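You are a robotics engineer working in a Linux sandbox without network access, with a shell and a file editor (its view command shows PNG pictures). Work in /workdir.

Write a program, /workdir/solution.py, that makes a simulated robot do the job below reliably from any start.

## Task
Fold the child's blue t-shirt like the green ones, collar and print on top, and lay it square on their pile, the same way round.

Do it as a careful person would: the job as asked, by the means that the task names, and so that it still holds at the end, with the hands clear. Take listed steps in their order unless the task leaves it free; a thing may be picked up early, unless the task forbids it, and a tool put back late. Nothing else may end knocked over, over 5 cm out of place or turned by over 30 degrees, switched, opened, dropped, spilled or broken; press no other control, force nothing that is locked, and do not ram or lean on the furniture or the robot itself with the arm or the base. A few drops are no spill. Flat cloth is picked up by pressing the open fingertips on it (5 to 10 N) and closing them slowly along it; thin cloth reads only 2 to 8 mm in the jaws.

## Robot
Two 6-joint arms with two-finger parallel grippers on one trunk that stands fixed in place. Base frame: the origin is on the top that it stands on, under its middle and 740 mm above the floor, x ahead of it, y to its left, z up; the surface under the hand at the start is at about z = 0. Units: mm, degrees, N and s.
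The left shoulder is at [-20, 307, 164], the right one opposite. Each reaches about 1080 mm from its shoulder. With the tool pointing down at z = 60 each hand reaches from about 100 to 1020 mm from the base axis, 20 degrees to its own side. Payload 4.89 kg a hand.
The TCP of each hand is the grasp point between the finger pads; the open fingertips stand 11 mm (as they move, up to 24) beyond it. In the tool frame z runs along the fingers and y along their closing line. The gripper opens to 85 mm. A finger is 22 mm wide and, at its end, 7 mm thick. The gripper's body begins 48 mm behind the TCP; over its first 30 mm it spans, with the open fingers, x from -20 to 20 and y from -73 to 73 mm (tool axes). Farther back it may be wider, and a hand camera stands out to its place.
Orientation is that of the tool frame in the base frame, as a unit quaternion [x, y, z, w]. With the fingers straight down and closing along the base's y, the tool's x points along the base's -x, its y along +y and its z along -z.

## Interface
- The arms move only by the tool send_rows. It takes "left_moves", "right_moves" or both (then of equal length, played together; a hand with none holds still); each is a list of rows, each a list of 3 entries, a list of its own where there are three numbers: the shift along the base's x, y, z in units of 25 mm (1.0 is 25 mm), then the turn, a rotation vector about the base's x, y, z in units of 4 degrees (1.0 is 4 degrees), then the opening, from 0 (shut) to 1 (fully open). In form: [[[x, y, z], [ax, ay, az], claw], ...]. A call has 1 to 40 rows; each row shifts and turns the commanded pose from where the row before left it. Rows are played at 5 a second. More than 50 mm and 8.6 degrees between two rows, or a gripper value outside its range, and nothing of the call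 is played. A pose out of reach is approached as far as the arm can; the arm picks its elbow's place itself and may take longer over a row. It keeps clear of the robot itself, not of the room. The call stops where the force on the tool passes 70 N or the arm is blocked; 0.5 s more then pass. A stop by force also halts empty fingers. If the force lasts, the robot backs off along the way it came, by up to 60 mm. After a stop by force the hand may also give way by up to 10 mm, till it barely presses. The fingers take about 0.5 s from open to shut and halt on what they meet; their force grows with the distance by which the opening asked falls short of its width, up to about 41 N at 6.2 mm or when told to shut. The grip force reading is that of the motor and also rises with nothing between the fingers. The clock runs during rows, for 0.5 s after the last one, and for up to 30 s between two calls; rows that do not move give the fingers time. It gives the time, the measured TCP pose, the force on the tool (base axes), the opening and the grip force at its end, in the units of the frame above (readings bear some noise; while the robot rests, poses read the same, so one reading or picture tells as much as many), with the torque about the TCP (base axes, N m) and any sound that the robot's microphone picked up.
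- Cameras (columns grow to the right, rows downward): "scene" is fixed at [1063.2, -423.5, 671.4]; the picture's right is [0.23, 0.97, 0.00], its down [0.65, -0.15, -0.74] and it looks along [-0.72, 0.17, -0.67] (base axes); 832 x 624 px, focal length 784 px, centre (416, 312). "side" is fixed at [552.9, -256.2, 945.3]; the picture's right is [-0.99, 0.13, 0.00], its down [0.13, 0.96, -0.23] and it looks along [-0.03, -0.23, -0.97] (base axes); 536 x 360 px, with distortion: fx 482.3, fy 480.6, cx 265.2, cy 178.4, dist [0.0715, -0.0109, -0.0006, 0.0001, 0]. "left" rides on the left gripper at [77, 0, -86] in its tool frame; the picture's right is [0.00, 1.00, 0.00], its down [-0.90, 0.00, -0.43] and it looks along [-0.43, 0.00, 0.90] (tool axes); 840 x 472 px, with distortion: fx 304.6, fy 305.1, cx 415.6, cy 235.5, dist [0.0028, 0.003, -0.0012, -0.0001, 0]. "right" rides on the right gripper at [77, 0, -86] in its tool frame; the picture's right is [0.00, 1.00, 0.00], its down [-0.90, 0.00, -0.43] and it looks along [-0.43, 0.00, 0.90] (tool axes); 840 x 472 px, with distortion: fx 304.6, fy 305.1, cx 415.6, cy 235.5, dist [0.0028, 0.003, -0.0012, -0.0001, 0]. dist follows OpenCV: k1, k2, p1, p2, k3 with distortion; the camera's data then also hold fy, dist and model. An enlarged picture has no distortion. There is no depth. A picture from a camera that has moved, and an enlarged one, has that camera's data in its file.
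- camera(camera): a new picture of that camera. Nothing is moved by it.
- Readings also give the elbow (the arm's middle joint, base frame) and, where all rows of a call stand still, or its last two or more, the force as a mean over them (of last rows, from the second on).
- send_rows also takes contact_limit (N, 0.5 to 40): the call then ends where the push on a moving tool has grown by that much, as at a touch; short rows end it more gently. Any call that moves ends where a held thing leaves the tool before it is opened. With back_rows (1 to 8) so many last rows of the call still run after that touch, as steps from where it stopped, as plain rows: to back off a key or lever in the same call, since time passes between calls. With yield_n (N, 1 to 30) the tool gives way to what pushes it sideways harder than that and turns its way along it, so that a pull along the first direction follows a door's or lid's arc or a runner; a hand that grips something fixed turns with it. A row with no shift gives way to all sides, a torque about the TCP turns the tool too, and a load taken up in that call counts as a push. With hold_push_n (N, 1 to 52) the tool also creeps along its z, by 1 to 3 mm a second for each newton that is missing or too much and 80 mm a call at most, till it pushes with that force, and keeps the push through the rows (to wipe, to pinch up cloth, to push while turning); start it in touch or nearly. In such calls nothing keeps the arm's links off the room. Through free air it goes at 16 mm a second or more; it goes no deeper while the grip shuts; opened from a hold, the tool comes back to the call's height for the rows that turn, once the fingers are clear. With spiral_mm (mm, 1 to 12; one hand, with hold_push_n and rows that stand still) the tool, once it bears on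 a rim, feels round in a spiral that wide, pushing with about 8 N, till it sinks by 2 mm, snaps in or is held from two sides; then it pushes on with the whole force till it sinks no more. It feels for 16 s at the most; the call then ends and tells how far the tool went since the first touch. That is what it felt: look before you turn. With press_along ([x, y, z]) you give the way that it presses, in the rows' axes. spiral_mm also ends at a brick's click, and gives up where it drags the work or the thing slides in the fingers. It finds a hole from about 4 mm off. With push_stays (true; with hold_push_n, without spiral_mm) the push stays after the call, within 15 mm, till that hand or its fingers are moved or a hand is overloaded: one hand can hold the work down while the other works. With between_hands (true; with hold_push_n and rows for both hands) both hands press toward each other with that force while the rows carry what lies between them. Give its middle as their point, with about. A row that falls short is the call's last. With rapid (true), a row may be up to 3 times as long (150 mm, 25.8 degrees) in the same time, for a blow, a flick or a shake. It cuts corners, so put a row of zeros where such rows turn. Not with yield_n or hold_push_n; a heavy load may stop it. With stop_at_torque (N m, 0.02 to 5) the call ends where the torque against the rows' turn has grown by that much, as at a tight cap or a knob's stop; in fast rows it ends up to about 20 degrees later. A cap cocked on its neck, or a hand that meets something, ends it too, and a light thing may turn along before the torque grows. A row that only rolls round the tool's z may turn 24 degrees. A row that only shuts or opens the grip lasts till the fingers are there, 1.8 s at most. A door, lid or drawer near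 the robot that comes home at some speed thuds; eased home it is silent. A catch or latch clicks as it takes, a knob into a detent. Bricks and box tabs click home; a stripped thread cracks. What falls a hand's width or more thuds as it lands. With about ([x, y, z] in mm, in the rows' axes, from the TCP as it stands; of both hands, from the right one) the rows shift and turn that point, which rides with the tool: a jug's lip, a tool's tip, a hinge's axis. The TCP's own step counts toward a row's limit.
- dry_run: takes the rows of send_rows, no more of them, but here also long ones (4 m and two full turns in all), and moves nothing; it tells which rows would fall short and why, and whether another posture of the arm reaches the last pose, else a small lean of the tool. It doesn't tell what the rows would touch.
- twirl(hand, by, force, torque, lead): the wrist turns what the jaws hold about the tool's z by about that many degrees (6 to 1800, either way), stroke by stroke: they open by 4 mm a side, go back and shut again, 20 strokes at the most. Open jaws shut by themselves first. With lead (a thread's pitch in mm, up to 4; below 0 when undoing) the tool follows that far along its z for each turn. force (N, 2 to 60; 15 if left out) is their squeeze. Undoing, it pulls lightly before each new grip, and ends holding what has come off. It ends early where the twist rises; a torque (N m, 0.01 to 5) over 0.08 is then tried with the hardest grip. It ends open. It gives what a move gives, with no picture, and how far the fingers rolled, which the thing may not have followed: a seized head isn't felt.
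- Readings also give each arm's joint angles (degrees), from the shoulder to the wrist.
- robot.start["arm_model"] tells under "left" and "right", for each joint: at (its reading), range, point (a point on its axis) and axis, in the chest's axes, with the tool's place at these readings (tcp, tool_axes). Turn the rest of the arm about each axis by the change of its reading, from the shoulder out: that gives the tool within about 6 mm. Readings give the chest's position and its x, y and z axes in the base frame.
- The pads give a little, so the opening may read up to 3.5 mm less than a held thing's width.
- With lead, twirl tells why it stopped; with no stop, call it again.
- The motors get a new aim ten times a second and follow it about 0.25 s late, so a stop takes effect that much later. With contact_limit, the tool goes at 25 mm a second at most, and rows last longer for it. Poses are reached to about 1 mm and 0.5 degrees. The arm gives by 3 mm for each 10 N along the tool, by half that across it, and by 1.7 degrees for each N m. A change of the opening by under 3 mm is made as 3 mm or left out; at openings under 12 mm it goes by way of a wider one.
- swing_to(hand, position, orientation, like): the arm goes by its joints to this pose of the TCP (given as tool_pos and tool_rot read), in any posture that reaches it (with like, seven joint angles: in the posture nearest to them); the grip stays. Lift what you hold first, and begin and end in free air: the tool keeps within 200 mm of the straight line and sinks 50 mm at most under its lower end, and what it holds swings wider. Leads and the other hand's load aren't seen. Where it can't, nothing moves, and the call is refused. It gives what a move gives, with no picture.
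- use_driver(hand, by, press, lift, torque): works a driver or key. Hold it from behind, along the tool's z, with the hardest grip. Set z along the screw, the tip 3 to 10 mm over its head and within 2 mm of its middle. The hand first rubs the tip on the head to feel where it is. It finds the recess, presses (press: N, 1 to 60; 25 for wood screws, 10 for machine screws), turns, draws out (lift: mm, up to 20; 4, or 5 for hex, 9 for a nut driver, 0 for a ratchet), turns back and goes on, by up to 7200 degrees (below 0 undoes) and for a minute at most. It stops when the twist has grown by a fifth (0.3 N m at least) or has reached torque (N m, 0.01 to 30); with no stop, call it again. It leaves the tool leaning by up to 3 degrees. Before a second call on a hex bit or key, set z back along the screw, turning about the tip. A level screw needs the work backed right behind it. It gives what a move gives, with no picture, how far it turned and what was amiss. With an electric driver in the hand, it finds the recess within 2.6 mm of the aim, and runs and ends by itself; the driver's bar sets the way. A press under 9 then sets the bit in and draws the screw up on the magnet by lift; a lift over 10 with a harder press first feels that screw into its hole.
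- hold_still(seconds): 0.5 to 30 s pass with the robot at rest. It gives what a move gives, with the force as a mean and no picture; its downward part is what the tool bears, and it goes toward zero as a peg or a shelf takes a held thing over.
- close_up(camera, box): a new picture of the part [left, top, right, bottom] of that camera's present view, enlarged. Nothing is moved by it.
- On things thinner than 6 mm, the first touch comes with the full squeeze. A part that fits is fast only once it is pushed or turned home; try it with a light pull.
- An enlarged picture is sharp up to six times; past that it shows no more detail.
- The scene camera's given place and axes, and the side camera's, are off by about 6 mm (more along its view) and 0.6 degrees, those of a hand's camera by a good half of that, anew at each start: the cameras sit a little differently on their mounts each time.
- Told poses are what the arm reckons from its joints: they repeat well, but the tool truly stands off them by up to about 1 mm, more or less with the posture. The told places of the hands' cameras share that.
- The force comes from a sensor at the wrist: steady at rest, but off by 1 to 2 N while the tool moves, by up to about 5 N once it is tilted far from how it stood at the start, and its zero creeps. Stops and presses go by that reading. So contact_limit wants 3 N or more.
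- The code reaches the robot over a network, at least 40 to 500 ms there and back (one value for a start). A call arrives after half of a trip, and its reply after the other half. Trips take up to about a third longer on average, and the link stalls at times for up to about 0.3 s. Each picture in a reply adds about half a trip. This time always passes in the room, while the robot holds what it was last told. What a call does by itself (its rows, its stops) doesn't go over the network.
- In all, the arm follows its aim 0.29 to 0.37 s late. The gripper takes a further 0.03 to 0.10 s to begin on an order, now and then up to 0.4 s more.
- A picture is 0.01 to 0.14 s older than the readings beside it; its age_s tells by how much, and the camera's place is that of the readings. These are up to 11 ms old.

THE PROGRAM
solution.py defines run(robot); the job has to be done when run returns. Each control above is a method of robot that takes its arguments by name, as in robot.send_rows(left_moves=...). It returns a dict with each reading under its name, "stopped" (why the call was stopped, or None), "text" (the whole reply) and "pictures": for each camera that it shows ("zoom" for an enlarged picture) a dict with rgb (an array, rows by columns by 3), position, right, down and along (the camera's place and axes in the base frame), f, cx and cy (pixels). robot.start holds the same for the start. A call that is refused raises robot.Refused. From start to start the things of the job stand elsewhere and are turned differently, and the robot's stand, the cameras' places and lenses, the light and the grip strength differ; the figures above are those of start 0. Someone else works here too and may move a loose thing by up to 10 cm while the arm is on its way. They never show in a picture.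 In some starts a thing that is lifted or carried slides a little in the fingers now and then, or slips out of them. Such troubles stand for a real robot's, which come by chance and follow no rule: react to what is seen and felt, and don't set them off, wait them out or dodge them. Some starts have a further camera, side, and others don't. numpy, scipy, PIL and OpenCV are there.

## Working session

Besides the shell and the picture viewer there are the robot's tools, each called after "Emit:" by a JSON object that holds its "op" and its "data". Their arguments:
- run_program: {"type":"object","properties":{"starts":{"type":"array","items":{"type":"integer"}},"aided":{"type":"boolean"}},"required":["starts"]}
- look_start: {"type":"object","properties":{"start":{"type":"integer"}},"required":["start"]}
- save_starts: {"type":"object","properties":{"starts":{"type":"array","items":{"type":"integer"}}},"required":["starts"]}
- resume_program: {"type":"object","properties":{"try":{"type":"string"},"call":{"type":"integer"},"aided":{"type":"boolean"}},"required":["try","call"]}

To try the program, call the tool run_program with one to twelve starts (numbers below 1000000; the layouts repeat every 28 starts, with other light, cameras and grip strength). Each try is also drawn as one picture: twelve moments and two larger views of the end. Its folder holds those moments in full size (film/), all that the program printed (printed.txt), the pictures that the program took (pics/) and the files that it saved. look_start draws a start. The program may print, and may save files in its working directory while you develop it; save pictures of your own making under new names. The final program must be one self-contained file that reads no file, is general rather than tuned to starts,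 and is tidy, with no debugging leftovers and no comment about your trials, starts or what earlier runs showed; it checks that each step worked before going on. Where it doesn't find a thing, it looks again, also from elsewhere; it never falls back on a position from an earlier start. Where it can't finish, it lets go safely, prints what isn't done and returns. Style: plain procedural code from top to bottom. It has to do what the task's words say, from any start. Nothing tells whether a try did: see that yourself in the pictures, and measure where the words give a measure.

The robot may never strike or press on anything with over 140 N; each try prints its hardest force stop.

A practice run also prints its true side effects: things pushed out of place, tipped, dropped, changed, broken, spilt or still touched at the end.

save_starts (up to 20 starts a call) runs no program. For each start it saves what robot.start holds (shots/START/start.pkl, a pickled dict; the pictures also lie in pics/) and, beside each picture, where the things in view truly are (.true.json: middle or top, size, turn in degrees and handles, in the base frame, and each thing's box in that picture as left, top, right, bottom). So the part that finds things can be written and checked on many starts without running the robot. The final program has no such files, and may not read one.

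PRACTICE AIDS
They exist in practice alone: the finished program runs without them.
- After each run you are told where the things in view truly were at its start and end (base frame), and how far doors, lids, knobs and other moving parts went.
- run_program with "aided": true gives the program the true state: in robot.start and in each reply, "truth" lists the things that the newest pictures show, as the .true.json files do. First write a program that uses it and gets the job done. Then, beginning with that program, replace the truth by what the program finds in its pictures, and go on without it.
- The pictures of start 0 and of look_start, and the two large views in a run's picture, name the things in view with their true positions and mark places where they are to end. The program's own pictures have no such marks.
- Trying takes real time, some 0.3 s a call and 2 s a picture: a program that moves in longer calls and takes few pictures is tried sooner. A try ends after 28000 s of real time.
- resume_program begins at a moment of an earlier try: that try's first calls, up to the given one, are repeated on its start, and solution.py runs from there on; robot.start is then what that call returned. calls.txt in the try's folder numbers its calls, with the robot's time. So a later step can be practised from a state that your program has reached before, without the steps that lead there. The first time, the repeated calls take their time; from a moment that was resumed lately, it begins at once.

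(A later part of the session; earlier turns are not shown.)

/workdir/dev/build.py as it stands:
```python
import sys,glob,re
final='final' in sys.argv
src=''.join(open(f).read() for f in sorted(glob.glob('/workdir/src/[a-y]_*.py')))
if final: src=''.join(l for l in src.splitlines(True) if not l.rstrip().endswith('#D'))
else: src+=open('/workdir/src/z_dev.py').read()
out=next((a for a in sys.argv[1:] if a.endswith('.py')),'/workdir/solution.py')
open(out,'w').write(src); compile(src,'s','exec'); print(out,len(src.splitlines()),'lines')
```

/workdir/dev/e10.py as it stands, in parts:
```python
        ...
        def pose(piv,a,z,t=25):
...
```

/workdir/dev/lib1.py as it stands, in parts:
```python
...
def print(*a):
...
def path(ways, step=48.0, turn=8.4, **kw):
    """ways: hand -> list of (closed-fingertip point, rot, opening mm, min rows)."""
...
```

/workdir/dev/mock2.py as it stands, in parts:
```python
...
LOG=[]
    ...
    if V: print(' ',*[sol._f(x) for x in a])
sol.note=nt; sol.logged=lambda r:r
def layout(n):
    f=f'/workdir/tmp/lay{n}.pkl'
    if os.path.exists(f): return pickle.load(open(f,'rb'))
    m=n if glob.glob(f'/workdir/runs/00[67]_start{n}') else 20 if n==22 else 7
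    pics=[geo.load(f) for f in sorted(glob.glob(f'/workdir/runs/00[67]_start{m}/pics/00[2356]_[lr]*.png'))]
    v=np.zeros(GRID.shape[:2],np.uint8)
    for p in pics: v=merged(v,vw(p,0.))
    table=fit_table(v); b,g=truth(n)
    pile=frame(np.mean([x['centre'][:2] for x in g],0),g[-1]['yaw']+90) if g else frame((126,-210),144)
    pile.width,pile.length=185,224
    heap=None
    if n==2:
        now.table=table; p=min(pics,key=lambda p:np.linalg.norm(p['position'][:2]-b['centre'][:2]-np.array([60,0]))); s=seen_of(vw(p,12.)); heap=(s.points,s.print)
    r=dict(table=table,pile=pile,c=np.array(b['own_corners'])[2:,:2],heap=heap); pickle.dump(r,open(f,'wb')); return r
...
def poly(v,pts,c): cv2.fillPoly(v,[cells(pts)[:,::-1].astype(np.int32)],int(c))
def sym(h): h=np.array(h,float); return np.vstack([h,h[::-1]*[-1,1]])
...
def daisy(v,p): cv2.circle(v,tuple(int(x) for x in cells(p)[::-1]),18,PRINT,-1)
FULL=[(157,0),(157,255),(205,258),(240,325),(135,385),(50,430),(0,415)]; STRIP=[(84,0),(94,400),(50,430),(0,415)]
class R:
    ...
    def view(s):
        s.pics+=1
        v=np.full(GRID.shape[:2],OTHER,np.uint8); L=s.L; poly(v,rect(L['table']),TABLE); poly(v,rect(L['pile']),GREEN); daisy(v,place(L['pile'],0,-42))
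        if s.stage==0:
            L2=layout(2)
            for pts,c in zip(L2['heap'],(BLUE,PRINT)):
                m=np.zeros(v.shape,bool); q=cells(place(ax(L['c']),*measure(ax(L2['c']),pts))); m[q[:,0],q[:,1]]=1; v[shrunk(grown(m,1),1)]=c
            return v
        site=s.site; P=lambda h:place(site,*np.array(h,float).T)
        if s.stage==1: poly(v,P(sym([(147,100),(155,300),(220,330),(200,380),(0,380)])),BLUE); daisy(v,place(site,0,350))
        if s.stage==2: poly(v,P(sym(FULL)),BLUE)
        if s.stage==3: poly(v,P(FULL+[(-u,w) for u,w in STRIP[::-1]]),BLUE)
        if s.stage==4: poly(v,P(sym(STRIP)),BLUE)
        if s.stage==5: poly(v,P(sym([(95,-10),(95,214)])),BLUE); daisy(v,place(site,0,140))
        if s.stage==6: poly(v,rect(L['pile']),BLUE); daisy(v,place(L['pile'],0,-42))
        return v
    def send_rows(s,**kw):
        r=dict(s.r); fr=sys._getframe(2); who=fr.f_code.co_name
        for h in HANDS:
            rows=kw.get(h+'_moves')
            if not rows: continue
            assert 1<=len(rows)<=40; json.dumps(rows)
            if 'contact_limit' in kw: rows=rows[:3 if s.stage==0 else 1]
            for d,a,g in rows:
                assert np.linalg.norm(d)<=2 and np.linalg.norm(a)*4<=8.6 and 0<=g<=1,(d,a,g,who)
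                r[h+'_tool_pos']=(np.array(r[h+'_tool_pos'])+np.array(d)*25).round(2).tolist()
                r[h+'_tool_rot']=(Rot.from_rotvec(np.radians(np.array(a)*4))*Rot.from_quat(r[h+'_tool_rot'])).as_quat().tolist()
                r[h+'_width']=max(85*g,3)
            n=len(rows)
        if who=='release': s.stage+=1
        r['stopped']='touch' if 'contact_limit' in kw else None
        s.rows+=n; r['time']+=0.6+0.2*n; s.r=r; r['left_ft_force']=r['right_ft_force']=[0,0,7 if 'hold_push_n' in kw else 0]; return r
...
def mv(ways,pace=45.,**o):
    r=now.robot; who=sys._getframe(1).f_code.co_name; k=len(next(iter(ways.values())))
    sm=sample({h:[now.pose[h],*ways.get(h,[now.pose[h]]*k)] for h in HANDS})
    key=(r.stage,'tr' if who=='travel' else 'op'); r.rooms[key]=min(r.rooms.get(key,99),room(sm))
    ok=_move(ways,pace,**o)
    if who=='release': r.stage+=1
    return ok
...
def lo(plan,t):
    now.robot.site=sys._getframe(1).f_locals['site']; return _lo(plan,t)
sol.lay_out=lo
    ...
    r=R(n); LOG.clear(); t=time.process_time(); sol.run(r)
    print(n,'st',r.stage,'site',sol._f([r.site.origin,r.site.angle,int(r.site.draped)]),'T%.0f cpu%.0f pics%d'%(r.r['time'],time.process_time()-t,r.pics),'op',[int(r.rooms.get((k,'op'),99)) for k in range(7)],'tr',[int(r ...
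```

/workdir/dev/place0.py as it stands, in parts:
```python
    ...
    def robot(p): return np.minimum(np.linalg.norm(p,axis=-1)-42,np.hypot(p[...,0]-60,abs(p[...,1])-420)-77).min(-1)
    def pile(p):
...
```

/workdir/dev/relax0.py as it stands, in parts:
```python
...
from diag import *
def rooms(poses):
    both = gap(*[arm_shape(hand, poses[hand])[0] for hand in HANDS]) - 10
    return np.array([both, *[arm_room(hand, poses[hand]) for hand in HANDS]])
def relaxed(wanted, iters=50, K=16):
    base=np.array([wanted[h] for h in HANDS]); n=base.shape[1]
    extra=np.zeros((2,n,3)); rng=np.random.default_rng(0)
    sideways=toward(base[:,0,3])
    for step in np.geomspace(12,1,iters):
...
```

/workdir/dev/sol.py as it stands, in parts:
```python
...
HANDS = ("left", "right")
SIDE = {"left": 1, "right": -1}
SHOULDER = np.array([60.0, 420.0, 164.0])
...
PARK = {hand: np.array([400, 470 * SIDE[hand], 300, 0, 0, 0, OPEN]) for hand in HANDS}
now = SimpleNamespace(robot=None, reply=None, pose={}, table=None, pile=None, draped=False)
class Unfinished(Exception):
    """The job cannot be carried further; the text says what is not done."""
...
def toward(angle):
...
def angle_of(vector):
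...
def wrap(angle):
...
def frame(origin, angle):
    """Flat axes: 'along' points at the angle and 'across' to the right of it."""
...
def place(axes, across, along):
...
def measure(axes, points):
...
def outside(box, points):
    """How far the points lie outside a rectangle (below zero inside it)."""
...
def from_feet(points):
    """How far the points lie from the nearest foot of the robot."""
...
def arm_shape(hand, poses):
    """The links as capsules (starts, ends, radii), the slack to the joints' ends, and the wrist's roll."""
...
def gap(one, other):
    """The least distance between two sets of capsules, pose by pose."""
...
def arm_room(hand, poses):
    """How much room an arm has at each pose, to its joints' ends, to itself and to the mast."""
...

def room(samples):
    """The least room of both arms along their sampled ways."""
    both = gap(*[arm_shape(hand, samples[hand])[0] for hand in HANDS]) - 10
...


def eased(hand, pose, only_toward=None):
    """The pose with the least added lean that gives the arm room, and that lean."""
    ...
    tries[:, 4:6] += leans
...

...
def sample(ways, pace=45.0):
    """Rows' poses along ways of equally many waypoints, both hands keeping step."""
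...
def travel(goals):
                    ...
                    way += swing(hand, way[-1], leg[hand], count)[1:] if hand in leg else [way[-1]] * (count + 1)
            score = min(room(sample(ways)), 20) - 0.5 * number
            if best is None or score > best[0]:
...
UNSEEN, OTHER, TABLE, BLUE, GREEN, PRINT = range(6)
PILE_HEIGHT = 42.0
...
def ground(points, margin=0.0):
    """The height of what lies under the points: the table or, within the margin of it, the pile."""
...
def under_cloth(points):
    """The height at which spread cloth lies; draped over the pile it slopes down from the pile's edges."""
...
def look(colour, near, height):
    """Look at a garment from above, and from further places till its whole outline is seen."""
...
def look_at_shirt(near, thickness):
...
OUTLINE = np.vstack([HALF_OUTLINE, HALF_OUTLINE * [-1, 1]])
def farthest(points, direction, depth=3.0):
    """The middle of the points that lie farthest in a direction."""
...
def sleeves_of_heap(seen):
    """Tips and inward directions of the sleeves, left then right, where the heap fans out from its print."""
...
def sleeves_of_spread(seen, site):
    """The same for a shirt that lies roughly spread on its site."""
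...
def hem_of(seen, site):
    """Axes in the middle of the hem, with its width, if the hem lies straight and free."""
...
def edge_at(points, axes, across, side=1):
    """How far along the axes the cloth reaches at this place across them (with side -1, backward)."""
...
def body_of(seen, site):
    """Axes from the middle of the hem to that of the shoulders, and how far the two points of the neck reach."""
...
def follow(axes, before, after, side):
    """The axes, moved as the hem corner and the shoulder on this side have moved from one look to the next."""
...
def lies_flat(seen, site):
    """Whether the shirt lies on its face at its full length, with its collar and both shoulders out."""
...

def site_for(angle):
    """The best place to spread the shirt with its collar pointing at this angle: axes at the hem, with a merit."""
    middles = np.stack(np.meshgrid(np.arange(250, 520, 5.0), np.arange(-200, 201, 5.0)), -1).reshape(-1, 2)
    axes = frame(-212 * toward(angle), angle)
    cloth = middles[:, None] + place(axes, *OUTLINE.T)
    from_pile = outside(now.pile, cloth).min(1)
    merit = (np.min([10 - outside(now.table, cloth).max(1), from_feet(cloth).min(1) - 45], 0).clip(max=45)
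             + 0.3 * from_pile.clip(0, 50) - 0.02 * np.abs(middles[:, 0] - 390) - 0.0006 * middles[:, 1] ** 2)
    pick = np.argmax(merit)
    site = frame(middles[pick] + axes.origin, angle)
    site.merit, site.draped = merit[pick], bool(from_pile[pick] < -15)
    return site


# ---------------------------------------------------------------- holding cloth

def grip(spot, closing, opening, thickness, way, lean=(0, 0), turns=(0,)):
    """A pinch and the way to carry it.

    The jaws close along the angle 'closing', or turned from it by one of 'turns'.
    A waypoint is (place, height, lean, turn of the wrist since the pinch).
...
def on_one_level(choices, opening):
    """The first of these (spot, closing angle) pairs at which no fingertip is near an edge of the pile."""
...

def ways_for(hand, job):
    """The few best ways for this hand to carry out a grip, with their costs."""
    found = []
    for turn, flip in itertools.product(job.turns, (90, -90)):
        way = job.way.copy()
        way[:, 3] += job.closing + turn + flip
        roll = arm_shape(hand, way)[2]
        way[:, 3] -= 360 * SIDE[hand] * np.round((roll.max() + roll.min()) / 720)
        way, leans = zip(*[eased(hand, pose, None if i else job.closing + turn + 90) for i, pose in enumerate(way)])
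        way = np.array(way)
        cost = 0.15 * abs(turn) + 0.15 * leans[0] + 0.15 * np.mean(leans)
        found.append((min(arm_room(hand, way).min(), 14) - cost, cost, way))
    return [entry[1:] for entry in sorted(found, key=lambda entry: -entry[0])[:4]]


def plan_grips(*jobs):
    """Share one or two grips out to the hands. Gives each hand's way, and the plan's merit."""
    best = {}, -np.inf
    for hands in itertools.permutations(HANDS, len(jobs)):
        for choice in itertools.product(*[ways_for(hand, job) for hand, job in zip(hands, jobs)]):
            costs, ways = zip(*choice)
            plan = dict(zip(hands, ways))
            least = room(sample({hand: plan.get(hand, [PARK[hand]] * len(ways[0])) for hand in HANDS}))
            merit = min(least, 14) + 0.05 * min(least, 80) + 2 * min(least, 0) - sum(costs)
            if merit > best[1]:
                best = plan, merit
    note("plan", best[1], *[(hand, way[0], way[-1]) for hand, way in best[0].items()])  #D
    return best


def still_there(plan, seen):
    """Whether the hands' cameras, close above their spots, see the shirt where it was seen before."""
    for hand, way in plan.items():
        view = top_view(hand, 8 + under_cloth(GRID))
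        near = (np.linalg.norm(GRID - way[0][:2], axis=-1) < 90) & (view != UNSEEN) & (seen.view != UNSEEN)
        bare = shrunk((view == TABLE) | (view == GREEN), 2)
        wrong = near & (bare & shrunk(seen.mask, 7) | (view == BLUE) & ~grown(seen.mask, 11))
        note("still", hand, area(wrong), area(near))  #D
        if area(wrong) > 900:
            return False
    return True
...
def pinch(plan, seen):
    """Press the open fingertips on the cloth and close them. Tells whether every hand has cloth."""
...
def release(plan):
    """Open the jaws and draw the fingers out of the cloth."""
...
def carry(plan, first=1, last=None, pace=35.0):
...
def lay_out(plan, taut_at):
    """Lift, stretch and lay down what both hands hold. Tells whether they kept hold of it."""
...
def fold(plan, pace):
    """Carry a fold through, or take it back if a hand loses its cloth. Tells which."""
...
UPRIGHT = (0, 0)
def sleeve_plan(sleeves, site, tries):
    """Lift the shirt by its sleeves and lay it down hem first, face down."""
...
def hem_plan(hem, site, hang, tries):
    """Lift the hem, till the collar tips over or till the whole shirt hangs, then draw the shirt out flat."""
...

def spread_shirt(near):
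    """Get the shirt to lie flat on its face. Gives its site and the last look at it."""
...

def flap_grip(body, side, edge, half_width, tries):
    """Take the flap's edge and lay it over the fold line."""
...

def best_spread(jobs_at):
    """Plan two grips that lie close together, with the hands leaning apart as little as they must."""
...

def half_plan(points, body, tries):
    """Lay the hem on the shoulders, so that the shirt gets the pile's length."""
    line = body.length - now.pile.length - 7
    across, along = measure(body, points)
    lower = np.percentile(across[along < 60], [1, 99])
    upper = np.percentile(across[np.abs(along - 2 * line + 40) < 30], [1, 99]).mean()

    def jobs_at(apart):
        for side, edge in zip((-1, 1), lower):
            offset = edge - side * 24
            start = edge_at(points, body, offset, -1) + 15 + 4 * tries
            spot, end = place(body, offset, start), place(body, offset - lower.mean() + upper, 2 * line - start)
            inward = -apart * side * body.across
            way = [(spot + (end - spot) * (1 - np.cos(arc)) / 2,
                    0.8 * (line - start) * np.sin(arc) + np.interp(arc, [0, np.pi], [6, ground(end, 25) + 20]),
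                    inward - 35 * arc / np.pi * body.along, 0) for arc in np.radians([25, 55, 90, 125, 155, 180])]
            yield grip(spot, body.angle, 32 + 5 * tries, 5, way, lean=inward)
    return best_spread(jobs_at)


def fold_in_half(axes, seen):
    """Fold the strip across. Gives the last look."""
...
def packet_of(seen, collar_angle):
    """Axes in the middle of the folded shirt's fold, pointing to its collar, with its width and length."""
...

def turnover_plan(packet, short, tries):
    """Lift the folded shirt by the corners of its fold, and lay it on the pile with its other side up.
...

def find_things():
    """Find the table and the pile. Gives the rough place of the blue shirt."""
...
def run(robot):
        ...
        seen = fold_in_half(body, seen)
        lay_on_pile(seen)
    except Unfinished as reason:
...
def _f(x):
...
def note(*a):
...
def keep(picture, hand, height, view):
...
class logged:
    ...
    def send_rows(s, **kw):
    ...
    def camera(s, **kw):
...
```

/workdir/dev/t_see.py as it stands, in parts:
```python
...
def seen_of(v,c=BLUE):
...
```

```bash
cd /workdir; python - <<'E'
import re
def sub(path, old, new):
    s=open(path).read(); assert s.count(old)==1,(path,old,s.count(old)); open(path,'w').write(s.replace(old,new))
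def between(path, a, b, new):
    s=open(path).read(); i=s.index(a); j=s.index(b,i); open(path,'w').write(s[:i]+new+s[j:])

between('src/a_arm.py','def room(samples):','def eased(','''def rooms(poses):
    """The room between the arms and that of each arm, pose by pose."""
    between = gap(*[arm_shape(hand, poses[hand])[0] for hand in HANDS]) - 10
    return np.array([between, *[arm_room(hand, poses[hand]) for hand in HANDS]])


''')
sub('src/a_arm.py','score = min(room(sample(ways)), 20)','score = min(rooms(sample(ways)).min(), 20)')

between('src/d_hold.py','def ways_for(','def still_there(','''def ways_for(hand, job):
    """The few best ways for this hand to carry out a grip: their costs, the eased ways and the plain ones."""
    found = []
    for turn, flip in itertools.product(job.turns, (90, -90)):
        plain = job.way.copy()
        plain[:, 3] += job.closing + turn + flip
        roll = arm_shape(hand, plain)[2]
        plain[:, 3] -= 360 * SIDE[hand] * np.round((roll.max() + roll.min()) / 720)
        way, leans = zip(*[eased(hand, pose, None if i else job.closing + turn + 90) for i, pose in enumerate(plain)])
        way = np.array(way)
        cost = 0.15 * abs(turn) + 0.15 * leans[0] + 0.15 * np.mean(leans)
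        found.append((min(arm_room(hand, way).min(), 14) - cost, cost, way, plain))
    return [entry[1:] for entry in sorted(found, key=lambda entry: -entry[0])[:4]]


def relaxed(plan):
    """A plan for two hands, with as little lean and twist added as gives both arms room at every waypoint."""
    plain = np.array([plan[hand] for hand in HANDS])
    count, sideways = plain.shape[1], toward(plain[:, 0, 3])
    added, chance = np.zeros((2, count, 3)), np.random.default_rng(0)
    for step in np.geomspace(12, 1, 60):
        tries = added + step * chance.normal(size=(12, 2, 1, 3)) * (chance.random((12, 2, 1, 3)) < 0.6)
        tries[0] = added
        tries[:, :, 0, 0] = 0
        tries[:, :, 0, 1:] = sideways * (tries[:, :, 0, 1:] * sideways).sum(-1, keepdims=True)
        poses = plain + np.pad(tries, ((0, 0), (0, 0), (0, 0), (3, 1)))
        room = rooms(dict(zip(HANDS, poses.swapaxes(0, 1).reshape(2, -1, 7)))).reshape(3, -1, count)
        kinks = tries - ndimage.uniform_filter1d(added, 3, axis=1, mode="nearest")
        cost = (np.minimum(room - 18, 0) ** 2).sum(0) + (0.01 * tries ** 2 + 0.4 * kinks ** 2).sum((1, 3))
        added = tries[cost.argmin(0), :, np.arange(count)].swapaxes(0, 1)
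    return dict(zip(HANDS, plain + np.pad(added, ((0, 0), (0, 0), (3, 1)))))


def merit_of(plan, cost):
    count = len(next(iter(plan.values())))
    least = rooms(sample({hand: plan.get(hand, [PARK[hand]] * count) for hand in HANDS}, 20)).min()
    return min(least, 14) + 0.05 * min(least, 80) + 2 * min(least, 0) - cost


def plan_grips(*jobs, close=False):
    """Share one or two grips out to the hands. Gives each hand's way, and the plan's merit.

    For grips that lie close together the hands' leans are fitted to each other.
    """
    found = []
    for hands in itertools.permutations(HANDS, len(jobs)):
        for choice in itertools.product(*[ways_for(hand, job) for hand, job in zip(hands, jobs)]):
            costs, ways, plain = zip(*choice)
            plan = dict(zip(hands, ways))
            found.append((merit_of(plan, sum(costs)), plan, sum(costs), dict(zip(hands, plain))))
    found.sort(key=lambda entry: -entry[0])
    merit, plan = found[0][:2]
    for _, _, cost, plain in found[:5 * close]:
        if merit < 5 - cost:
            fitted = relaxed(plain)
            merit, plan = max((merit, plan), (merit_of(fitted, cost), fitted), key=lambda entry: entry[0])
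    note("plan", merit, *[(hand, way[0], way[-1]) for hand, way in plan.items()])  #D
    return plan, merit


''')

between('src/e_steps.py','def best_spread(','def fold_in_half(','''def half_plan(points, body, tries):
    """Lay the hem on the shoulders, so that the shirt gets the pile's length."""
    line = body.length - now.pile.length - 7
    across, along = measure(body, points)
    lower = np.percentile(across[along < 60], [1, 99])
    upper = np.percentile(across[np.abs(along - 2 * line + 40) < 30], [1, 99]).mean()
    jobs = []
    for side, edge in zip((-1, 1), lower):
        offset = edge - side * 24
        start = edge_at(points, body, offset, -1) + 15 + 4 * tries
        spot, end = place(body, offset, start), place(body, offset - lower.mean() + upper, 2 * line - start)
        way = [(spot + (end - spot) * (1 - np.cos(arc)) / 2,
                0.8 * (line - start) * np.sin(arc) + np.interp(arc, [0, np.pi], [6, ground(end, 25) + 20]),
                -35 * arc / np.pi * body.along, 0) for arc in np.radians(np.arange(15, 181, 15))]
        jobs.append(grip(spot, body.angle, 32 + 5 * tries, 5, way))
    return plan_grips(*jobs, close=True)


''')
between('src/e_steps.py','def turnover_plan(','def find_things(','''def turnover_plan(packet, tries):
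    """Lift the folded shirt by the corners of its fold, and lay it on the pile with its other side up.

    It hangs free on the way. Its collar brushes over the pile's edge and is laid down first.
    """
    goal = frame(place(now.pile, 0, now.pile.length / 2), now.pile.angle + 180)
    turn = wrap(goal.angle - packet.angle)
    drop, opening = now.pile.length, 36 + 5 * tries
    high = PILE_HEIGHT + drop + 20
    course = [(-20, drop), (-20, drop - 22), (0, drop - 26), (25, drop - 32), (50, drop - 46), (75, drop - 64),
              (95, drop - 82), (115, drop - 101), (135, drop - 121), (160, drop - 147), (185, drop - 174),
              (drop - 26, 32), (drop - 12, 14)]
    jobs = []
    for side in (-1, 1):
        edge = packet.width / 2
        choices = [(place(packet, side * (edge - inset), 14 + 4 * tries), packet.angle) for inset in (26, 16, 36, 46)]
        choices += [(place(packet, side * (edge - 14), along), packet.angle + 90) for along in (18, 30)]
        spot, closing = on_one_level(choices, opening)
        offset = measure(packet, spot)[0]
        way = [(place(packet, offset, along), z + ground(spot, 40), UPRIGHT, 0)
               for along, z in ((18, 30), (26, 60), (45, 105), (70, 150), (95, 195))]
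        for share in np.linspace(0, 1, 16):
            axes = frame((1 - share) * place(packet, 0, 130) + share * place(goal, 0, -20), packet.angle + share * turn)
            way.append((place(axes, offset, 0), high, UPRIGHT, share * turn))
        for along, z in course:
            while side == nearer_side(goal) and out_of_reach(place(goal, offset, along)):
                along -= 3
            way.append((place(goal, offset, along), PILE_HEIGHT + z, -20 * np.clip(along / drop, 0, 1) * goal.along, turn))
        jobs.append(grip(spot, closing, opening, 10, way))
    return plan_grips(*jobs, close=True)


def far_shoulder():
    return SHOULDER[:2] * [1, -np.sign(now.pile.origin[1])]


def nearer_side(goal):
    return np.sign(measure(goal, far_shoulder())[0])


def out_of_reach(point):
    return np.linalg.norm(point - far_shoulder()) > 1040


def lay_on_pile(axes, seen):
    """Bring the folded shirt onto the pile. Gives the last look."""
    for tries in range(4):
        plan, _ = turnover_plan(packet_of(seen, axes.angle), tries)
        if pinch(plan, seen):
            carry(plan, 1, 22, 35)
            keep(now.robot.camera(camera="scene")["pictures"]["scene"], "scene", 0, seen.view)  #D
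            carry(plan, 22, 30, pace=25)
            keep(now.robot.camera(camera="scene")["pictures"]["scene"], "scene", 0, seen.view)  #D
            carry(plan, 30, pace=25)
            keep(now.robot.camera(camera="scene")["pictures"]["scene"], "scene", 0, seen.view)  #D
            release(plan)
            return look(BLUE, now.pile.origin, PILE_HEIGHT + 14)
        seen = look_at_shirt(seen.points.mean(0), 15)
    raise Unfinished("the folded shirt could not be picked up")


''')
E
sed -i 's/room(sample(ways))/rooms(sample(ways)).min()/; s/room(sm)/rooms(sm).min()/' dev/diag.py dev/mock2.py
cat > dev/study.py <<'E'
import sys; sys.path.insert(0,'/workdir/dev')
from mock2 import *
def setup(n):
    r=R(n); now.robot=r; now.table=r.L['table']; now.pile=r.L['pile']; now.pile.width,now.pile.length=187,225; now.draped=False; return r
def merits(r,site):
    r.site=site; r.stage=0; now.draped=False; sl=sleeves_of_heap(seen_of(r.view())); now.draped=site.draped
    m=[sleeve_plan(sl,site,0)[1]]
    hem=frame(place(site,0,100),site.angle); hem.width=294
    m+=[hem_plan(hem,site,h,0)[1] for h in (False,True)]
    for s in(-1,1): m.append(plan_grips(flap_grip(site,s,place(site,s*157,28),85,0),flap_grip(site,s,place(site,s*240,325),90,0))[1])
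    r.stage=4; s=seen_of(r.view()); m.append(half_plan(s.points,body_of(s,site),0)[1])
    p=frame(place(site,0,200),site.angle); p.width,p.length=186,225
    return m+[turnover_plan(p,0)[1]]
if __name__=='__main__':
  for n in sys.argv[1].split(','):
    r=setup(int(n))
    for a in map(int,sys.argv[2].split(',')):
        t=time.time(); st=site_for(a); print(n,a,sol._f([st.origin,st.merit,int(st.draped)]),[int(x) for x in merits(r,st)],'%.0fs'%(time.time()-t),flush=True)
E
python dev/build.py /workdir/dev/sol.py; export OMP_NUM_THREADS=1 OPENBLAS_NUM_THREADS=1
(python dev/study.py 1,7,8,17,19,24 255,270,285,300 > tmp/s1.txt &  python dev/study.py 5,9,15,20,23,16 0,15,30,345 > tmp/s2.txt; wait); cat tmp/s1.txt tmp/s2.txt
```

```text
/workdir/dev/sol.py 1058 lines
1 255 ((415 160) 58 0) [16, 15, 17, 17, 16, 5, 7] 9s
1 270 ((335 197) 59 0) [15, 15, 15, 16, 15, 14, 7] 10s
1 285 ((305 190) 59 0) [14, 14, 15, 17, 14, 14, 13] 11s
1 300 ((284 184) 60 0) [14, 14, 14, 17, 15, 14, 13] 9s
7 255 ((415 160) 58 0) [12, 15, 17, 17, 16, 5, 12] 7s
7 270 ((335 197) 59 0) [12, 15, 15, 16, 15, 14, 12] 8s
7 285 ((305 190) 59 0) [11, 14, 15, 17, 14, 14, 8] 5s
7 300 ((284 184) 60 0) [11, 14, 14, 17, 15, 14, 12] 5s
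8 255 ((415 160) 58 0) [15, 15, 17, 17, 16, 5, 12] 14s
8 270 ((335 197) 59 0) [15, 15, 15, 16, 15, 14, 12] 15s
8 285 ((305 190) 59 0) [14, 14, 15, 17, 14, 14, 12] 11s
8 300 ((284 184) 60 0) [14, 14, 14, 17, 15, 14, 12] 14s
17 255 ((415 160) 58 0) [16, 15, 17, 17, 16, 5, 8] 7s
17 270 ((335 197) 59 0) [15, 15, 15, 16, 15, 14, 10] 7s
17 285 ((305 190) 59 0) [14, 14, 15, 17, 14, 14, 7] 5s
17 300 ((284 184) 60 0) [14, 14, 14, 17, 15, 14, 4] 6s
19 255 ((415 160) 58 0) [15, 15, 17, 17, 16, 5, 4] 8s
19 270 ((335 197) 59 0) [15, 15, 15, 16, 15, 14, 4] 14s
19 285 ((305 190) 59 0) [14, 14, 15, 17, 14, 14, 2] 9s
19 300 ((284 184) 60 0) [14, 14, 14, 17, 15, 14, 12] 10s
24 255 ((415 160) 58 0) [15, 15, 17, 17, 16, 5, -8] 15s
24 270 ((335 197) 59 0) [15, 15, 15, 16, 15, 14, 12] 8s
24 285 ((305 190) 59 0) [14, 14, 15, 17, 14, 14, 11] 8s
24 300 ((284 184) 60 0) [14, 14, 14, 17, 15, 14, 13] 7s
5 0 ((128 15) 38 1) [18, 15, 15, 15, 17, 15, 16] 5s
5 15 ((140 -10) 43 1) [18, 16, 16, 15, 17, 15, 15] 5s
5 30 ((176 -61) 31 1) [17, 16, 15, 14, 17, 15, 15] 5s
5 345 ((145 35) 40 1) [18, 15, 15, 17, 16, 15, 15] 5s
9 0 ((133 15) 41 1) [16, 15, 15, 16, 17, 15, 15] 5s
9 15 ((145 -15) 43 1) [16, 16, 16, 15, 17, 15, 15] 5s
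9 30 ((181 -61) 34 1) [16, 16, 14, 14, 17, 15, 15] 5s
9 345 ((150 35) 43 1) [16, 15, 15, 17, 16, 15, 15] 5s
15 0 ((98 -45) 11 1) [15, 14, 14, 16, 12, 12, 14] 6s
15 15 ((125 -75) 10 1) [15, 14, 14, 16, 15, 14, 14] 6s
15 30 ((166 -131) -4.1 1) [15, 14, 14, 14, 14, 15, 14] 6s
15 345 ((110 -25) 15 1) [15, 14, 14, 16, 11, 15, 14] 7s
20 0 ((133 15) 41 1) [15, 15, 15, 16, 17, 15, 14] 5s
20 15 ((145 -15) 43 1) [15, 16, 16, 15, 18, 15, 15] 5s
20 30 ((181 -61) 34 1) [15, 16, 14, 14, 17, 15, 14] 4s
20 345 ((150 35) 43 1) [15, 15, 15, 17, 16, 15, 15] 5s
23 0 ((98 -45) 11 1) [14, 14, 14, 16, 12, 12, 14] 5s
23 15 ((125 -75) 10 1) [14, 14, 14, 16, 15, 14, 10] 5s
23 30 ((166 -131) -4.1 1) [14, 14, 14, 14, 14, 15, 10] 5s
23 345 ((110 -25) 15 1) [14, 14, 14, 16, 11, 15, 14] 5s
16 0 ((158 -125) 50 0) [6, 13, 13, 16, 6, 5, 14] 7s
16 15 ((180 -190) 49 0) [6, 14, 14, 15, 10, 12, 14] 8s
16 30 ((196 -226) 51 0) [6, 14, 14, 14, 13, 9, 14] 10s
16 345 ((130 -40) 53 0) [6, 14, 14, 17, 11, 15, 14] 7s
```

```bash
cd /workdir; cat > dev/ed.py <<'E'
def sub(path, old, new):
    path='/workdir/src/'+path; s=open(path).read(); assert s.count(old)==1,(path,old,s.count(old)); open(path,'w').write(s.replace(old,new))
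def between(path, a, b, new):
    path='/workdir/src/'+path; s=open(path).read(); i=s.index(a); j=s.index(b,i) if b else len(s); open(path,'w').write(s[:i]+new+s[j:])
E
python - <<'E'
import sys; sys.path.insert(0,'/workdir/dev')
from ed import *
between('c_shape.py','def site_for(',None,'''def site_for(angle):
    """The best place to spread the shirt with its collar pointing at this angle: axes at the hem, with a merit.

    Where the table is too small, the shirt's upper half is draped over the pile.
    """
    middles = np.stack(np.meshgrid(np.arange(250, 520, 5.0), np.arange(-200, 201, 5.0)), -1).reshape(-1, 2)
    axes = frame(-212 * toward(angle), angle)
    cloth = middles[:, None] + place(axes, *OUTLINE.T)
    from_pile = outside(now.pile, cloth)
    sleeves = from_pile[:, np.abs(OUTLINE[:, 0]) > 200].min(1)
    merit = (np.min([10 - outside(now.table, cloth).max(1), from_feet(cloth).min(1) - 45], 0).clip(max=45)
             + 0.3 * from_pile.min(1).clip(0, 50) + 0.25 * sleeves.clip(0, 70)
             - 0.02 * np.abs(middles[:, 0] - 390) - 0.0006 * middles[:, 1] ** 2
             - 0.08 * abs(wrap(now.pile.angle + 180 - angle)))
    pick = np.argmax(merit)
    site = frame(middles[pick] + axes.origin, angle)
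    site.merit, site.draped = merit[pick], bool(from_pile[pick].min() < -15)
    return site

''')
between('e_steps.py','def spread_shirt(','def flap_grip(','''def open_out(seen, site):
    """Open the shirt out by its sleeves. Gives the site on which it was laid."""
    for tries in range(4):
        sleeves = site and sleeves_of_spread(seen, site) or sleeves_of_heap(seen)
        if not sleeves:
            raise Unfinished("the shirt's sleeves are not to be found")
        sites = sorted(map(site_for, range(-75, 76, 15)), key=lambda each: -each.merit)[:3]
        chosen, plan, _ = max([(each, *sleeve_plan(sleeves, each, tries)) for each in sites],
                              key=lambda choice: choice[0].merit + choice[2])
        note("site", chosen.origin, chosen.angle, chosen.merit, chosen.draped)  #D
        if pinch(plan, seen):
            now.draped = chosen.draped
            lay_out(plan, 3)
            return chosen
        seen = look_at_shirt(seen.points.mean(0), 12)
    raise Unfinished("the shirt's sleeves could not be picked up")


def spread_shirt(near):
    """Get the shirt to lie flat on its face. Gives its site and the last look at it."""
    site, seen = None, look_at_shirt(near, 12)
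    for _ in range(2):
        site, laid, misses = open_out(seen, site), 0, 0
        while True:
            seen = look_at_shirt(place(site, 0, 230), 5)
            if laid and lies_flat(seen, site):
                return site, seen
            hem = hem_of(seen, site)
            if hem is None or laid == 3 or misses == 4:
                break
            plan, _ = hem_plan(hem, site, laid > 0, misses)
            if pinch(plan, seen):
                lay_out(plan, 3)
                laid, misses = laid + 1, 0
            else:
                misses += 1
    raise Unfinished("the shirt could not be spread flat")


''')
between('e_steps.py','def flap_grip(','def half_plan(','''def flap_grip(body, side, points, half_width, tries):
    """Take the flap by the outermost of these points and lay it over the fold line."""
    outward, opening = side * body.across, 28 + 5 * tries
    points = points[outside(now.table, points) < 0]
    choices = []
    for turn, slant in itertools.product((0, 90), (0, -25, 25, -50, 50)):
        direction = toward(angle_of(outward) + slant)
        choices.append((farthest(points, direction) - (10 + 4 * tries) * direction, angle_of(outward) + turn))
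    spot, closing = on_one_level(choices, opening)
    across, along = measure(body, spot)
    line = place(body, side * half_width, along)
    low, high = under_cloth(spot), under_cloth(line)
    radius = np.hypot(side * across - half_width, high - low) - 4
    end = line - (radius + 2) * outward
    landing = max(under_cloth(end), ground(end, 25)) + 10
    way = [(line + (spot - line) * np.cos(arc) if arc < np.pi / 2 else line + (line - end) * np.cos(arc),
            0.85 * radius * np.sin(arc) + np.interp(arc, [0, np.pi / 2, np.pi], [low + 4, high + 7, landing]),
            15 * arc / np.pi * outward, 0) for arc in np.radians([35, 70, 105, 140, 180])]
    return grip(spot, closing, opening, 4, way, turns=(0, -25, 25))


def fold_side(body, seen, side):
    """Fold in all that lies beyond the fold line on one side. Gives the body's axes and the last look."""
    for tries in range(5):
        across, along = measure(body, seen.points)
        jobs = []
        for zone, half_width in ((np.abs(along - 28) < 5, now.pile.width / 2 - 7), (along > 235, now.pile.width / 2 - 2)):
            beyond = (side * across[zone]).max() - half_width if zone.any() else 0
            note("beyond", side, beyond)  #D
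            if beyond > 22:
                jobs.append(flap_grip(body, side, seen.points[zone], half_width, tries))
        if not jobs:
            return body, seen
        plan, _ = plan_grips(*jobs)
        if pinch(plan, seen):
            fold(plan, 25)
        before, seen = seen, look_at_shirt(place(body, 0, 230), 7)
        body = follow(body, before, seen, -side)
        note("body", body.origin, body.angle)  #D
    raise Unfinished("a side of the shirt could not be folded in")


''')
sub('e_steps.py','lay_on_pile(seen)','lay_on_pile(body, seen)')
E
python - <<'E'
s=open('/workdir/dev/mock2.py').read()
s=s.replace("poly(v,P(sym([(95,-10),(95,214)])),BLUE); daisy(v,place(site,0,140))","poly(v,P(sym([(92,200),(92,428)])),BLUE)")
s=s.replace("now.robot.site=sys._getframe(1).f_locals['site']","now.robot.site=sys._getframe(1).f_locals.get('chosen') or now.robot.site")
s=s.replace("'tow',[sol._f(a[1]) for a in LOG if a[0]=='tow']","'plans',[int(a[1]) for a in LOG if a[0]=='plan'][-5:]")
s=s.replace("    def send_rows(s,**kw):","    def camera(s,**kw): return {'pictures':{'scene':None}}\n    def send_rows(s,**kw):")
s=s.replace("sol.note=nt;","sol.note=nt; sol.keep=lambda *a:0;").replace("pile.width,pile.length=185,224","pile.width,pile.length=185,224")
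s=s.replace("STRIP=[(84,0),(94,400)","STRIP=[(87,0),(94,400)")
open('/workdir/dev/mock2.py','w').write(s)
E
sed -i 's/flap_grip(site,s,place(site,s\*157,28),85,0),flap_grip(site,s,place(site,s\*240,325),90,0)/flap_grip(site,s,place(site,s*157,28)[None],85,0),flap_grip(site,s,place(site,s*240,325)[None],90,0)/' dev/study.py
python dev/build.py /workdir/dev/sol.py; export OMP_NUM_THREADS=1 OPENBLAS_NUM_THREADS=1
(python dev/mock2.py 0 1 2 3 4 5 6 7 8 9 10 11 12 13 > tmp/s1.txt 2>&1 &  python dev/mock2.py 14 15 16 17 18 19 20 21 22 23 24 25 26 27 > tmp/s2.txt 2>&1; wait); cat tmp/s1.txt tmp/s2.txt
```

```text
/workdir/dev/sol.py 1070 lines
0 st 6 site ((284 184) -60 0) T145 cpu12 pics24 op [-27, 18, 73, 24, 4, 13, 99] tr [-6, 37, 63, 64, 17, -5, 30] plans [14, 17, 15, 14, 11]
1 st 6 site ((284 184) -60 0) T147 cpu16 pics24 op [-27, 18, 73, 24, 7, 16, 99] tr [47, 37, 63, 64, 17, -2, 27] plans [14, 17, 15, 14, 13]
2 st 6 site ((199 239) -60 1) T146 cpu18 pics24 op [0, -1, 16, 19, 1, 7, 99] tr [25, 49, 64, 32, 1, 21, 10] plans [-1, 14, 14, 6, 14]
3 st 6 site ((284 184) -60 0) T142 cpu18 pics24 op [-27, 18, 73, 24, 2, 10, 99] tr [8, 37, 63, 64, 17, -7, 10] plans [14, 17, 15, 14, 12]
4 st 6 site ((284 184) -60 0) T144 cpu14 pics24 op [-27, 18, 73, 24, 7, 17, 99] tr [21, 37, 63, 64, 17, -2, 27] plans [14, 17, 15, 14, 6]
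5 st 6 site ((274 -184) 60 1) T135 cpu13 pics24 op [67, 21, 17, 68, -3, 6, 99] tr [45, 69, 57, 70, 17, -3, 17] plans [15, 14, 17, 14, 7]
6 st 6 site ((249 -214) 60 1) T139 cpu12 pics24 op [20, 29, 25, 34, 17, 12, 99] tr [45, 72, 32, 84, 17, 12, 26] plans [16, 15, 15, 14, 13]
7 st 6 site ((145 20) -15 0) T147 cpu11 pics24 op [-10, 45, 70, 32, 31, 12, 99] tr [-10, 20, 70, 32, 31, 31, 29] plans [16, 17, 16, 15, 11]
8 st 6 site ((284 184) -60 0) T142 cpu17 pics24 op [-27, 18, 73, 24, 4, 17, 99] tr [16, 37, 63, 64, 17, -6, 17] plans [14, 17, 15, 14, 9]
9 st 6 site ((133 5.0) 0.0 1) T136 cpu12 pics24 op [45, 39, 55, 65, 31, 47, 99] tr [17, 80, 58, 66, 31, 31, 17] plans [16, 16, 17, 15, 16]
10 st 6 site ((284 184) -60 0) T148 cpu17 pics24 op [-27, 18, 73, 24, 8, 17, 99] tr [20, 37, 63, 64, 17, -2, 28] plans [14, 17, 15, 14, 8]
11 st 6 site ((284 184) -60 0) T143 cpu18 pics24 op [-27, 18, 73, 24, 4, 14, 99] tr [26, 37, 63, 64, 17, -5, 14] plans [14, 17, 15, 14, 9]
12 st 6 site ((279 -179) 60 1) T135 cpu13 pics24 op [45, 14, 18, 76, -5, 22, 99] tr [48, 69, 58, 68, 17, -5, 36] plans [14, 14, 17, 14, 15]
13 st 6 site ((284 184) -60 0) T145 cpu15 pics24 op [-27, 18, 73, 24, 4, 16, 99] tr [15, 37, 63, 64, 17, -6, 27] plans [14, 17, 15, 14, 4]
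14 st 6 site ((284 179) -60 0) T145 cpu14 pics24 op [-30, 14, 76, 21, 4, 17, 99] tr [-6, 35, 66, 65, 17, -5, 29] plans [14, 17, 15, 14, 11]
15 st 6 site ((204 -234) 60 1) T143 cpu14 pics24 op [4, -4, 22, 16, 10, 18, 99] tr [73, 42, 38, 41, 10, 30, 33] plans [-9, 15, 14, 14, 14]
16 st 6 site ((199 -259) 60 0) T140 cpu17 pics24 op [-2, 5, 14, 13, 17, 6, 99] tr [24, 41, 38, 24, 54, 18, 6] plans [5, 13, 13, 8, 14]
17 st 6 site ((284 184) -60 0) T144 cpu13 pics24 op [-27, 18, 73, 24, 6, 13, 99] tr [20, 37, 63, 64, 17, -3, 23] plans [14, 17, 15, 14, 3]
18 st 6 site ((133 15) 0.0 1) T137 cpu11 pics24 op [20, 31, 44, 73, 31, 15, 99] tr [19, 85, 47, 76, 31, 31, 19] plans [15, 16, 17, 15, 14]
19 st 6 site ((284 184) -60 0) T143 cpu18 pics24 op [-27, 18, 73, 24, 4, 17, 99] tr [22, 37, 63, 64, 17, -6, 23] plans [14, 17, 15, 14, 9]
20 st 6 site ((133 5.0) 0.0 1) T139 cpu11 pics24 op [27, 39, 55, 65, 31, 10, 99] tr [23, 80, 58, 66, 31, 28, 23] plans [16, 16, 17, 15, 10]
21 st 6 site ((234 -204) 60 1) T137 cpu13 pics24 op [19, 32, 11, 34, 17, 7, 99] tr [67, 75, 35, 85, 17, 7, 18] plans [16, 14, 15, 14, 7]
22 st 6 site ((133 5.0) 0.0 1) T138 cpu11 pics24 op [32, 39, 55, 65, 31, 29, 99] tr [16, 80, 58, 66, 31, 31, 16] plans [16, 16, 17, 15, 15]
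23 st 6 site ((204 -234) 60 1) T141 cpu12 pics24 op [4, -4, 22, 16, 10, 7, 99] tr [48, 42, 38, 42, 10, 23, 30] plans [-9, 15, 14, 14, 7]
24 st 6 site ((145 20) -15 0) T144 cpu14 pics24 op [12, 45, 70, 32, 31, 6, 99] tr [3, 20, 70, 32, 31, 17, 6] plans [16, 17, 16, 15, 13]
25 st 6 site ((209 -249) 60 1) T138 cpu13 pics24 op [6, 0, 13, 15, 0, 26, 99] tr [28, 42, 42, 37, 0, 26, 40] plans [1, 14, 14, 2, 15]
26 st 6 site ((284 184) -60 0) T142 cpu18 pics24 op [-27, 18, 73, 24, 5, 8, 99] tr [23, 37, 63, 64, 17, -4, 8] plans [14, 17, 15, 14, 9]
27 st 6 site ((284 204) -60 1) T136 cpu13 pics24 op [64, 13, 60, 36, 7, 21, 99] tr [44, 58, 58, 59, 17, 7, 38] plans [14, 17, 15, 14, 15]
```

```bash
cd /workdir; python - <<'E'
import sys; sys.path.insert(0,'/workdir/dev')
from ed import *
sub('c_shape.py','''             - 0.08 * abs(wrap(now.pile.angle + 180 - angle)))''','''             - 0.08 * abs(wrap(now.pile.angle + 180 - angle)) - 0.25 * abs(angle))''')
sub('c_shape.py','0.25 * sleeves.clip(0, 70)','0.15 * sleeves.clip(0, 70)')
E
python dev/build.py /workdir/dev/sol.py; export OMP_NUM_THREADS=1 OPENBLAS_NUM_THREADS=1
(python dev/mock2.py 0 1 2 3 4 5 6 7 8 9 10 11 12 13 > tmp/s1.txt 2>&1 &  python dev/mock2.py 14 15 16 17 18 19 20 21 22 23 24 25 26 27 > tmp/s2.txt 2>&1; wait); cat tmp/s1.txt tmp/s2.txt; grep -h -A0 "contact\|touch\|grown" runs/014_start{1,7,9}/log.txt | head -20
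```

```text
/workdir/dev/sol.py 1070 lines
0 st 6 site ((138 -15) 0.0 0) T148 cpu12 pics24 op [-59, 32, 76, 46, 31, 13, 99] tr [-58, 74, 63, 50, 31, 31, 29] plans [15, 17, 16, 15, 11]
1 st 6 site ((185 -65) 15 0) T145 cpu17 pics24 op [-19, 30, 84, 55, 31, 3, 99] tr [-10, 52, 24, 40, 31, 14, 3] plans [15, 18, 17, 15, 5]
2 st 6 site ((199 239) -60 1) T146 cpu18 pics24 op [0, -1, 16, 19, 1, 7, 99] tr [25, 49, 64, 32, 1, 21, 10] plans [-1, 14, 14, 6, 14]
3 st 6 site ((138 -15) 0.0 0) T142 cpu15 pics24 op [10, 32, 76, 46, 31, 10, 99] tr [4, 82, 63, 50, 31, 22, 10] plans [15, 17, 16, 15, 13]
4 st 6 site ((138 -15) 0.0 0) T146 cpu15 pics24 op [-27, 32, 76, 46, 31, 17, 99] tr [-23, 9, 63, 50, 31, 22, 27] plans [15, 17, 16, 15, 12]
5 st 6 site ((140 -10) 15 1) T139 cpu11 pics24 op [41, 47, 29, 78, 31, 46, 99] tr [45, 90, 72, 73, 31, 31, 45] plans [16, 15, 17, 15, 16]
6 st 6 site ((249 -214) 60 1) T139 cpu13 pics24 op [20, 29, 25, 34, 17, 12, 99] tr [45, 72, 32, 84, 17, 12, 26] plans [16, 15, 15, 14, 13]
7 st 6 site ((138 -15) 0.0 0) T146 cpu12 pics24 op [-10, 32, 76, 46, 31, 14, 99] tr [-10, 82, 63, 50, 31, 31, 29] plans [15, 17, 16, 15, 12]
8 st 6 site ((185 -65) 15 0) T143 cpu15 pics24 op [6, 30, 84, 55, 31, 16, 99] tr [-7, 52, 24, 40, 31, 14, 17] plans [15, 18, 17, 15, 13]
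9 st 6 site ((133 5.0) 0.0 1) T136 cpu11 pics24 op [45, 39, 55, 65, 31, 47, 99] tr [17, 80, 58, 66, 31, 31, 17] plans [16, 16, 17, 15, 16]
10 st 6 site ((138 -15) 0.0 0) T144 cpu15 pics24 op [8, 32, 76, 46, 31, 17, 99] tr [-2, 74, 63, 50, 31, 22, 28] plans [15, 17, 16, 15, 12]
11 st 6 site ((138 -15) 0.0 0) T144 cpu13 pics24 op [14, 32, 76, 46, 31, 14, 99] tr [9, 82, 63, 50, 31, 20, 14] plans [15, 17, 16, 15, 12]
12 st 6 site ((133 20) 0.0 1) T136 cpu11 pics24 op [39, 26, 41, 72, 33, 37, 99] tr [48, 87, 45, 76, 33, 33, 37] plans [15, 16, 17, 15, 15]
13 st 6 site ((138 -15) 0.0 0) T144 cpu15 pics24 op [15, 32, 76, 46, 31, 17, 99] tr [9, 82, 63, 50, 31, 22, 27] plans [15, 17, 16, 15, 12]
14 st 6 site ((138 -20) 0.0 0) T157 cpu14 pics24 op [-46, 27, 74, 44, 33, 17, 99] tr [-46, 84, 62, 48, 33, 33, 30] plans [15, 17, 16, 15, 11]
15 st 6 site ((204 -234) 60 1) T143 cpu14 pics24 op [4, -4, 22, 16, 10, 18, 99] tr [73, 42, 38, 41, 10, 30, 33] plans [-9, 15, 14, 14, 14]
16 st 6 site ((180 -230) 45 0) T139 cpu14 pics24 op [4, 14, 12, 14, -5, 7, 99] tr [24, 36, 21, 21, -5, 31, 7] plans [13, 14, 13, 8, 14]
17 st 6 site ((138 -15) 0.0 0) T144 cpu12 pics24 op [-71, 32, 76, 46, 31, 12, 99] tr [-42, 74, 63, 50, 31, 31, 22] plans [15, 17, 16, 15, 7]
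18 st 6 site ((133 15) 0.0 1) T137 cpu12 pics24 op [20, 31, 44, 73, 31, 15, 99] tr [19, 85, 47, 76, 31, 31, 19] plans [15, 16, 17, 15, 14]
19 st 6 site ((138 -15) 0.0 0) T141 cpu15 pics24 op [15, 32, 76, 46, 31, 17, 99] tr [0, 82, 63, 50, 31, 22, 22] plans [15, 17, 16, 15, 8]
20 st 6 site ((133 5.0) 0.0 1) T139 cpu12 pics24 op [27, 39, 55, 65, 31, 10, 99] tr [23, 80, 58, 66, 31, 28, 23] plans [16, 16, 17, 15, 10]
21 st 6 site ((234 -204) 60 1) T137 cpu12 pics24 op [19, 32, 11, 34, 17, 7, 99] tr [67, 75, 35, 85, 17, 7, 18] plans [16, 14, 15, 14, 7]
22 st 6 site ((133 5.0) 0.0 1) T138 cpu11 pics24 op [32, 39, 55, 65, 31, 29, 99] tr [16, 80, 58, 66, 31, 31, 16] plans [16, 16, 17, 15, 15]
23 st 6 site ((204 -234) 60 1) T141 cpu12 pics24 op [4, -4, 22, 16, 10, 7, 99] tr [48, 42, 38, 42, 10, 23, 30] plans [-9, 15, 14, 14, 7]
24 st 6 site ((138 -15) 0.0 0) T142 cpu15 pics24 op [12, 32, 76, 46, 31, 7, 99] tr [3, 82, 63, 50, 31, 22, 7] plans [15, 17, 16, 15, 13]
25 st 6 site ((209 -249) 60 1) T138 cpu13 pics24 op [6, 0, 13, 15, 0, 26, 99] tr [28, 42, 42, 37, 0, 26, 40] plans [1, 14, 14, 2, 15]
26 st 6 site ((138 -15) 0.0 0) T143 cpu16 pics24 op [-29, 32, 76, 46, 31, 8, 99] tr [-18, 74, 63, 50, 31, 22, 8] plans [15, 17, 16, 15, 13]
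27 st 6 site ((133 15) 0.0 1) T137 cpu12 pics24 op [44, 31, 44, 73, 31, 47, 99] tr [44, 85, 47, 76, 31, 31, 44] plans [15, 16, 17, 15, 16]
```

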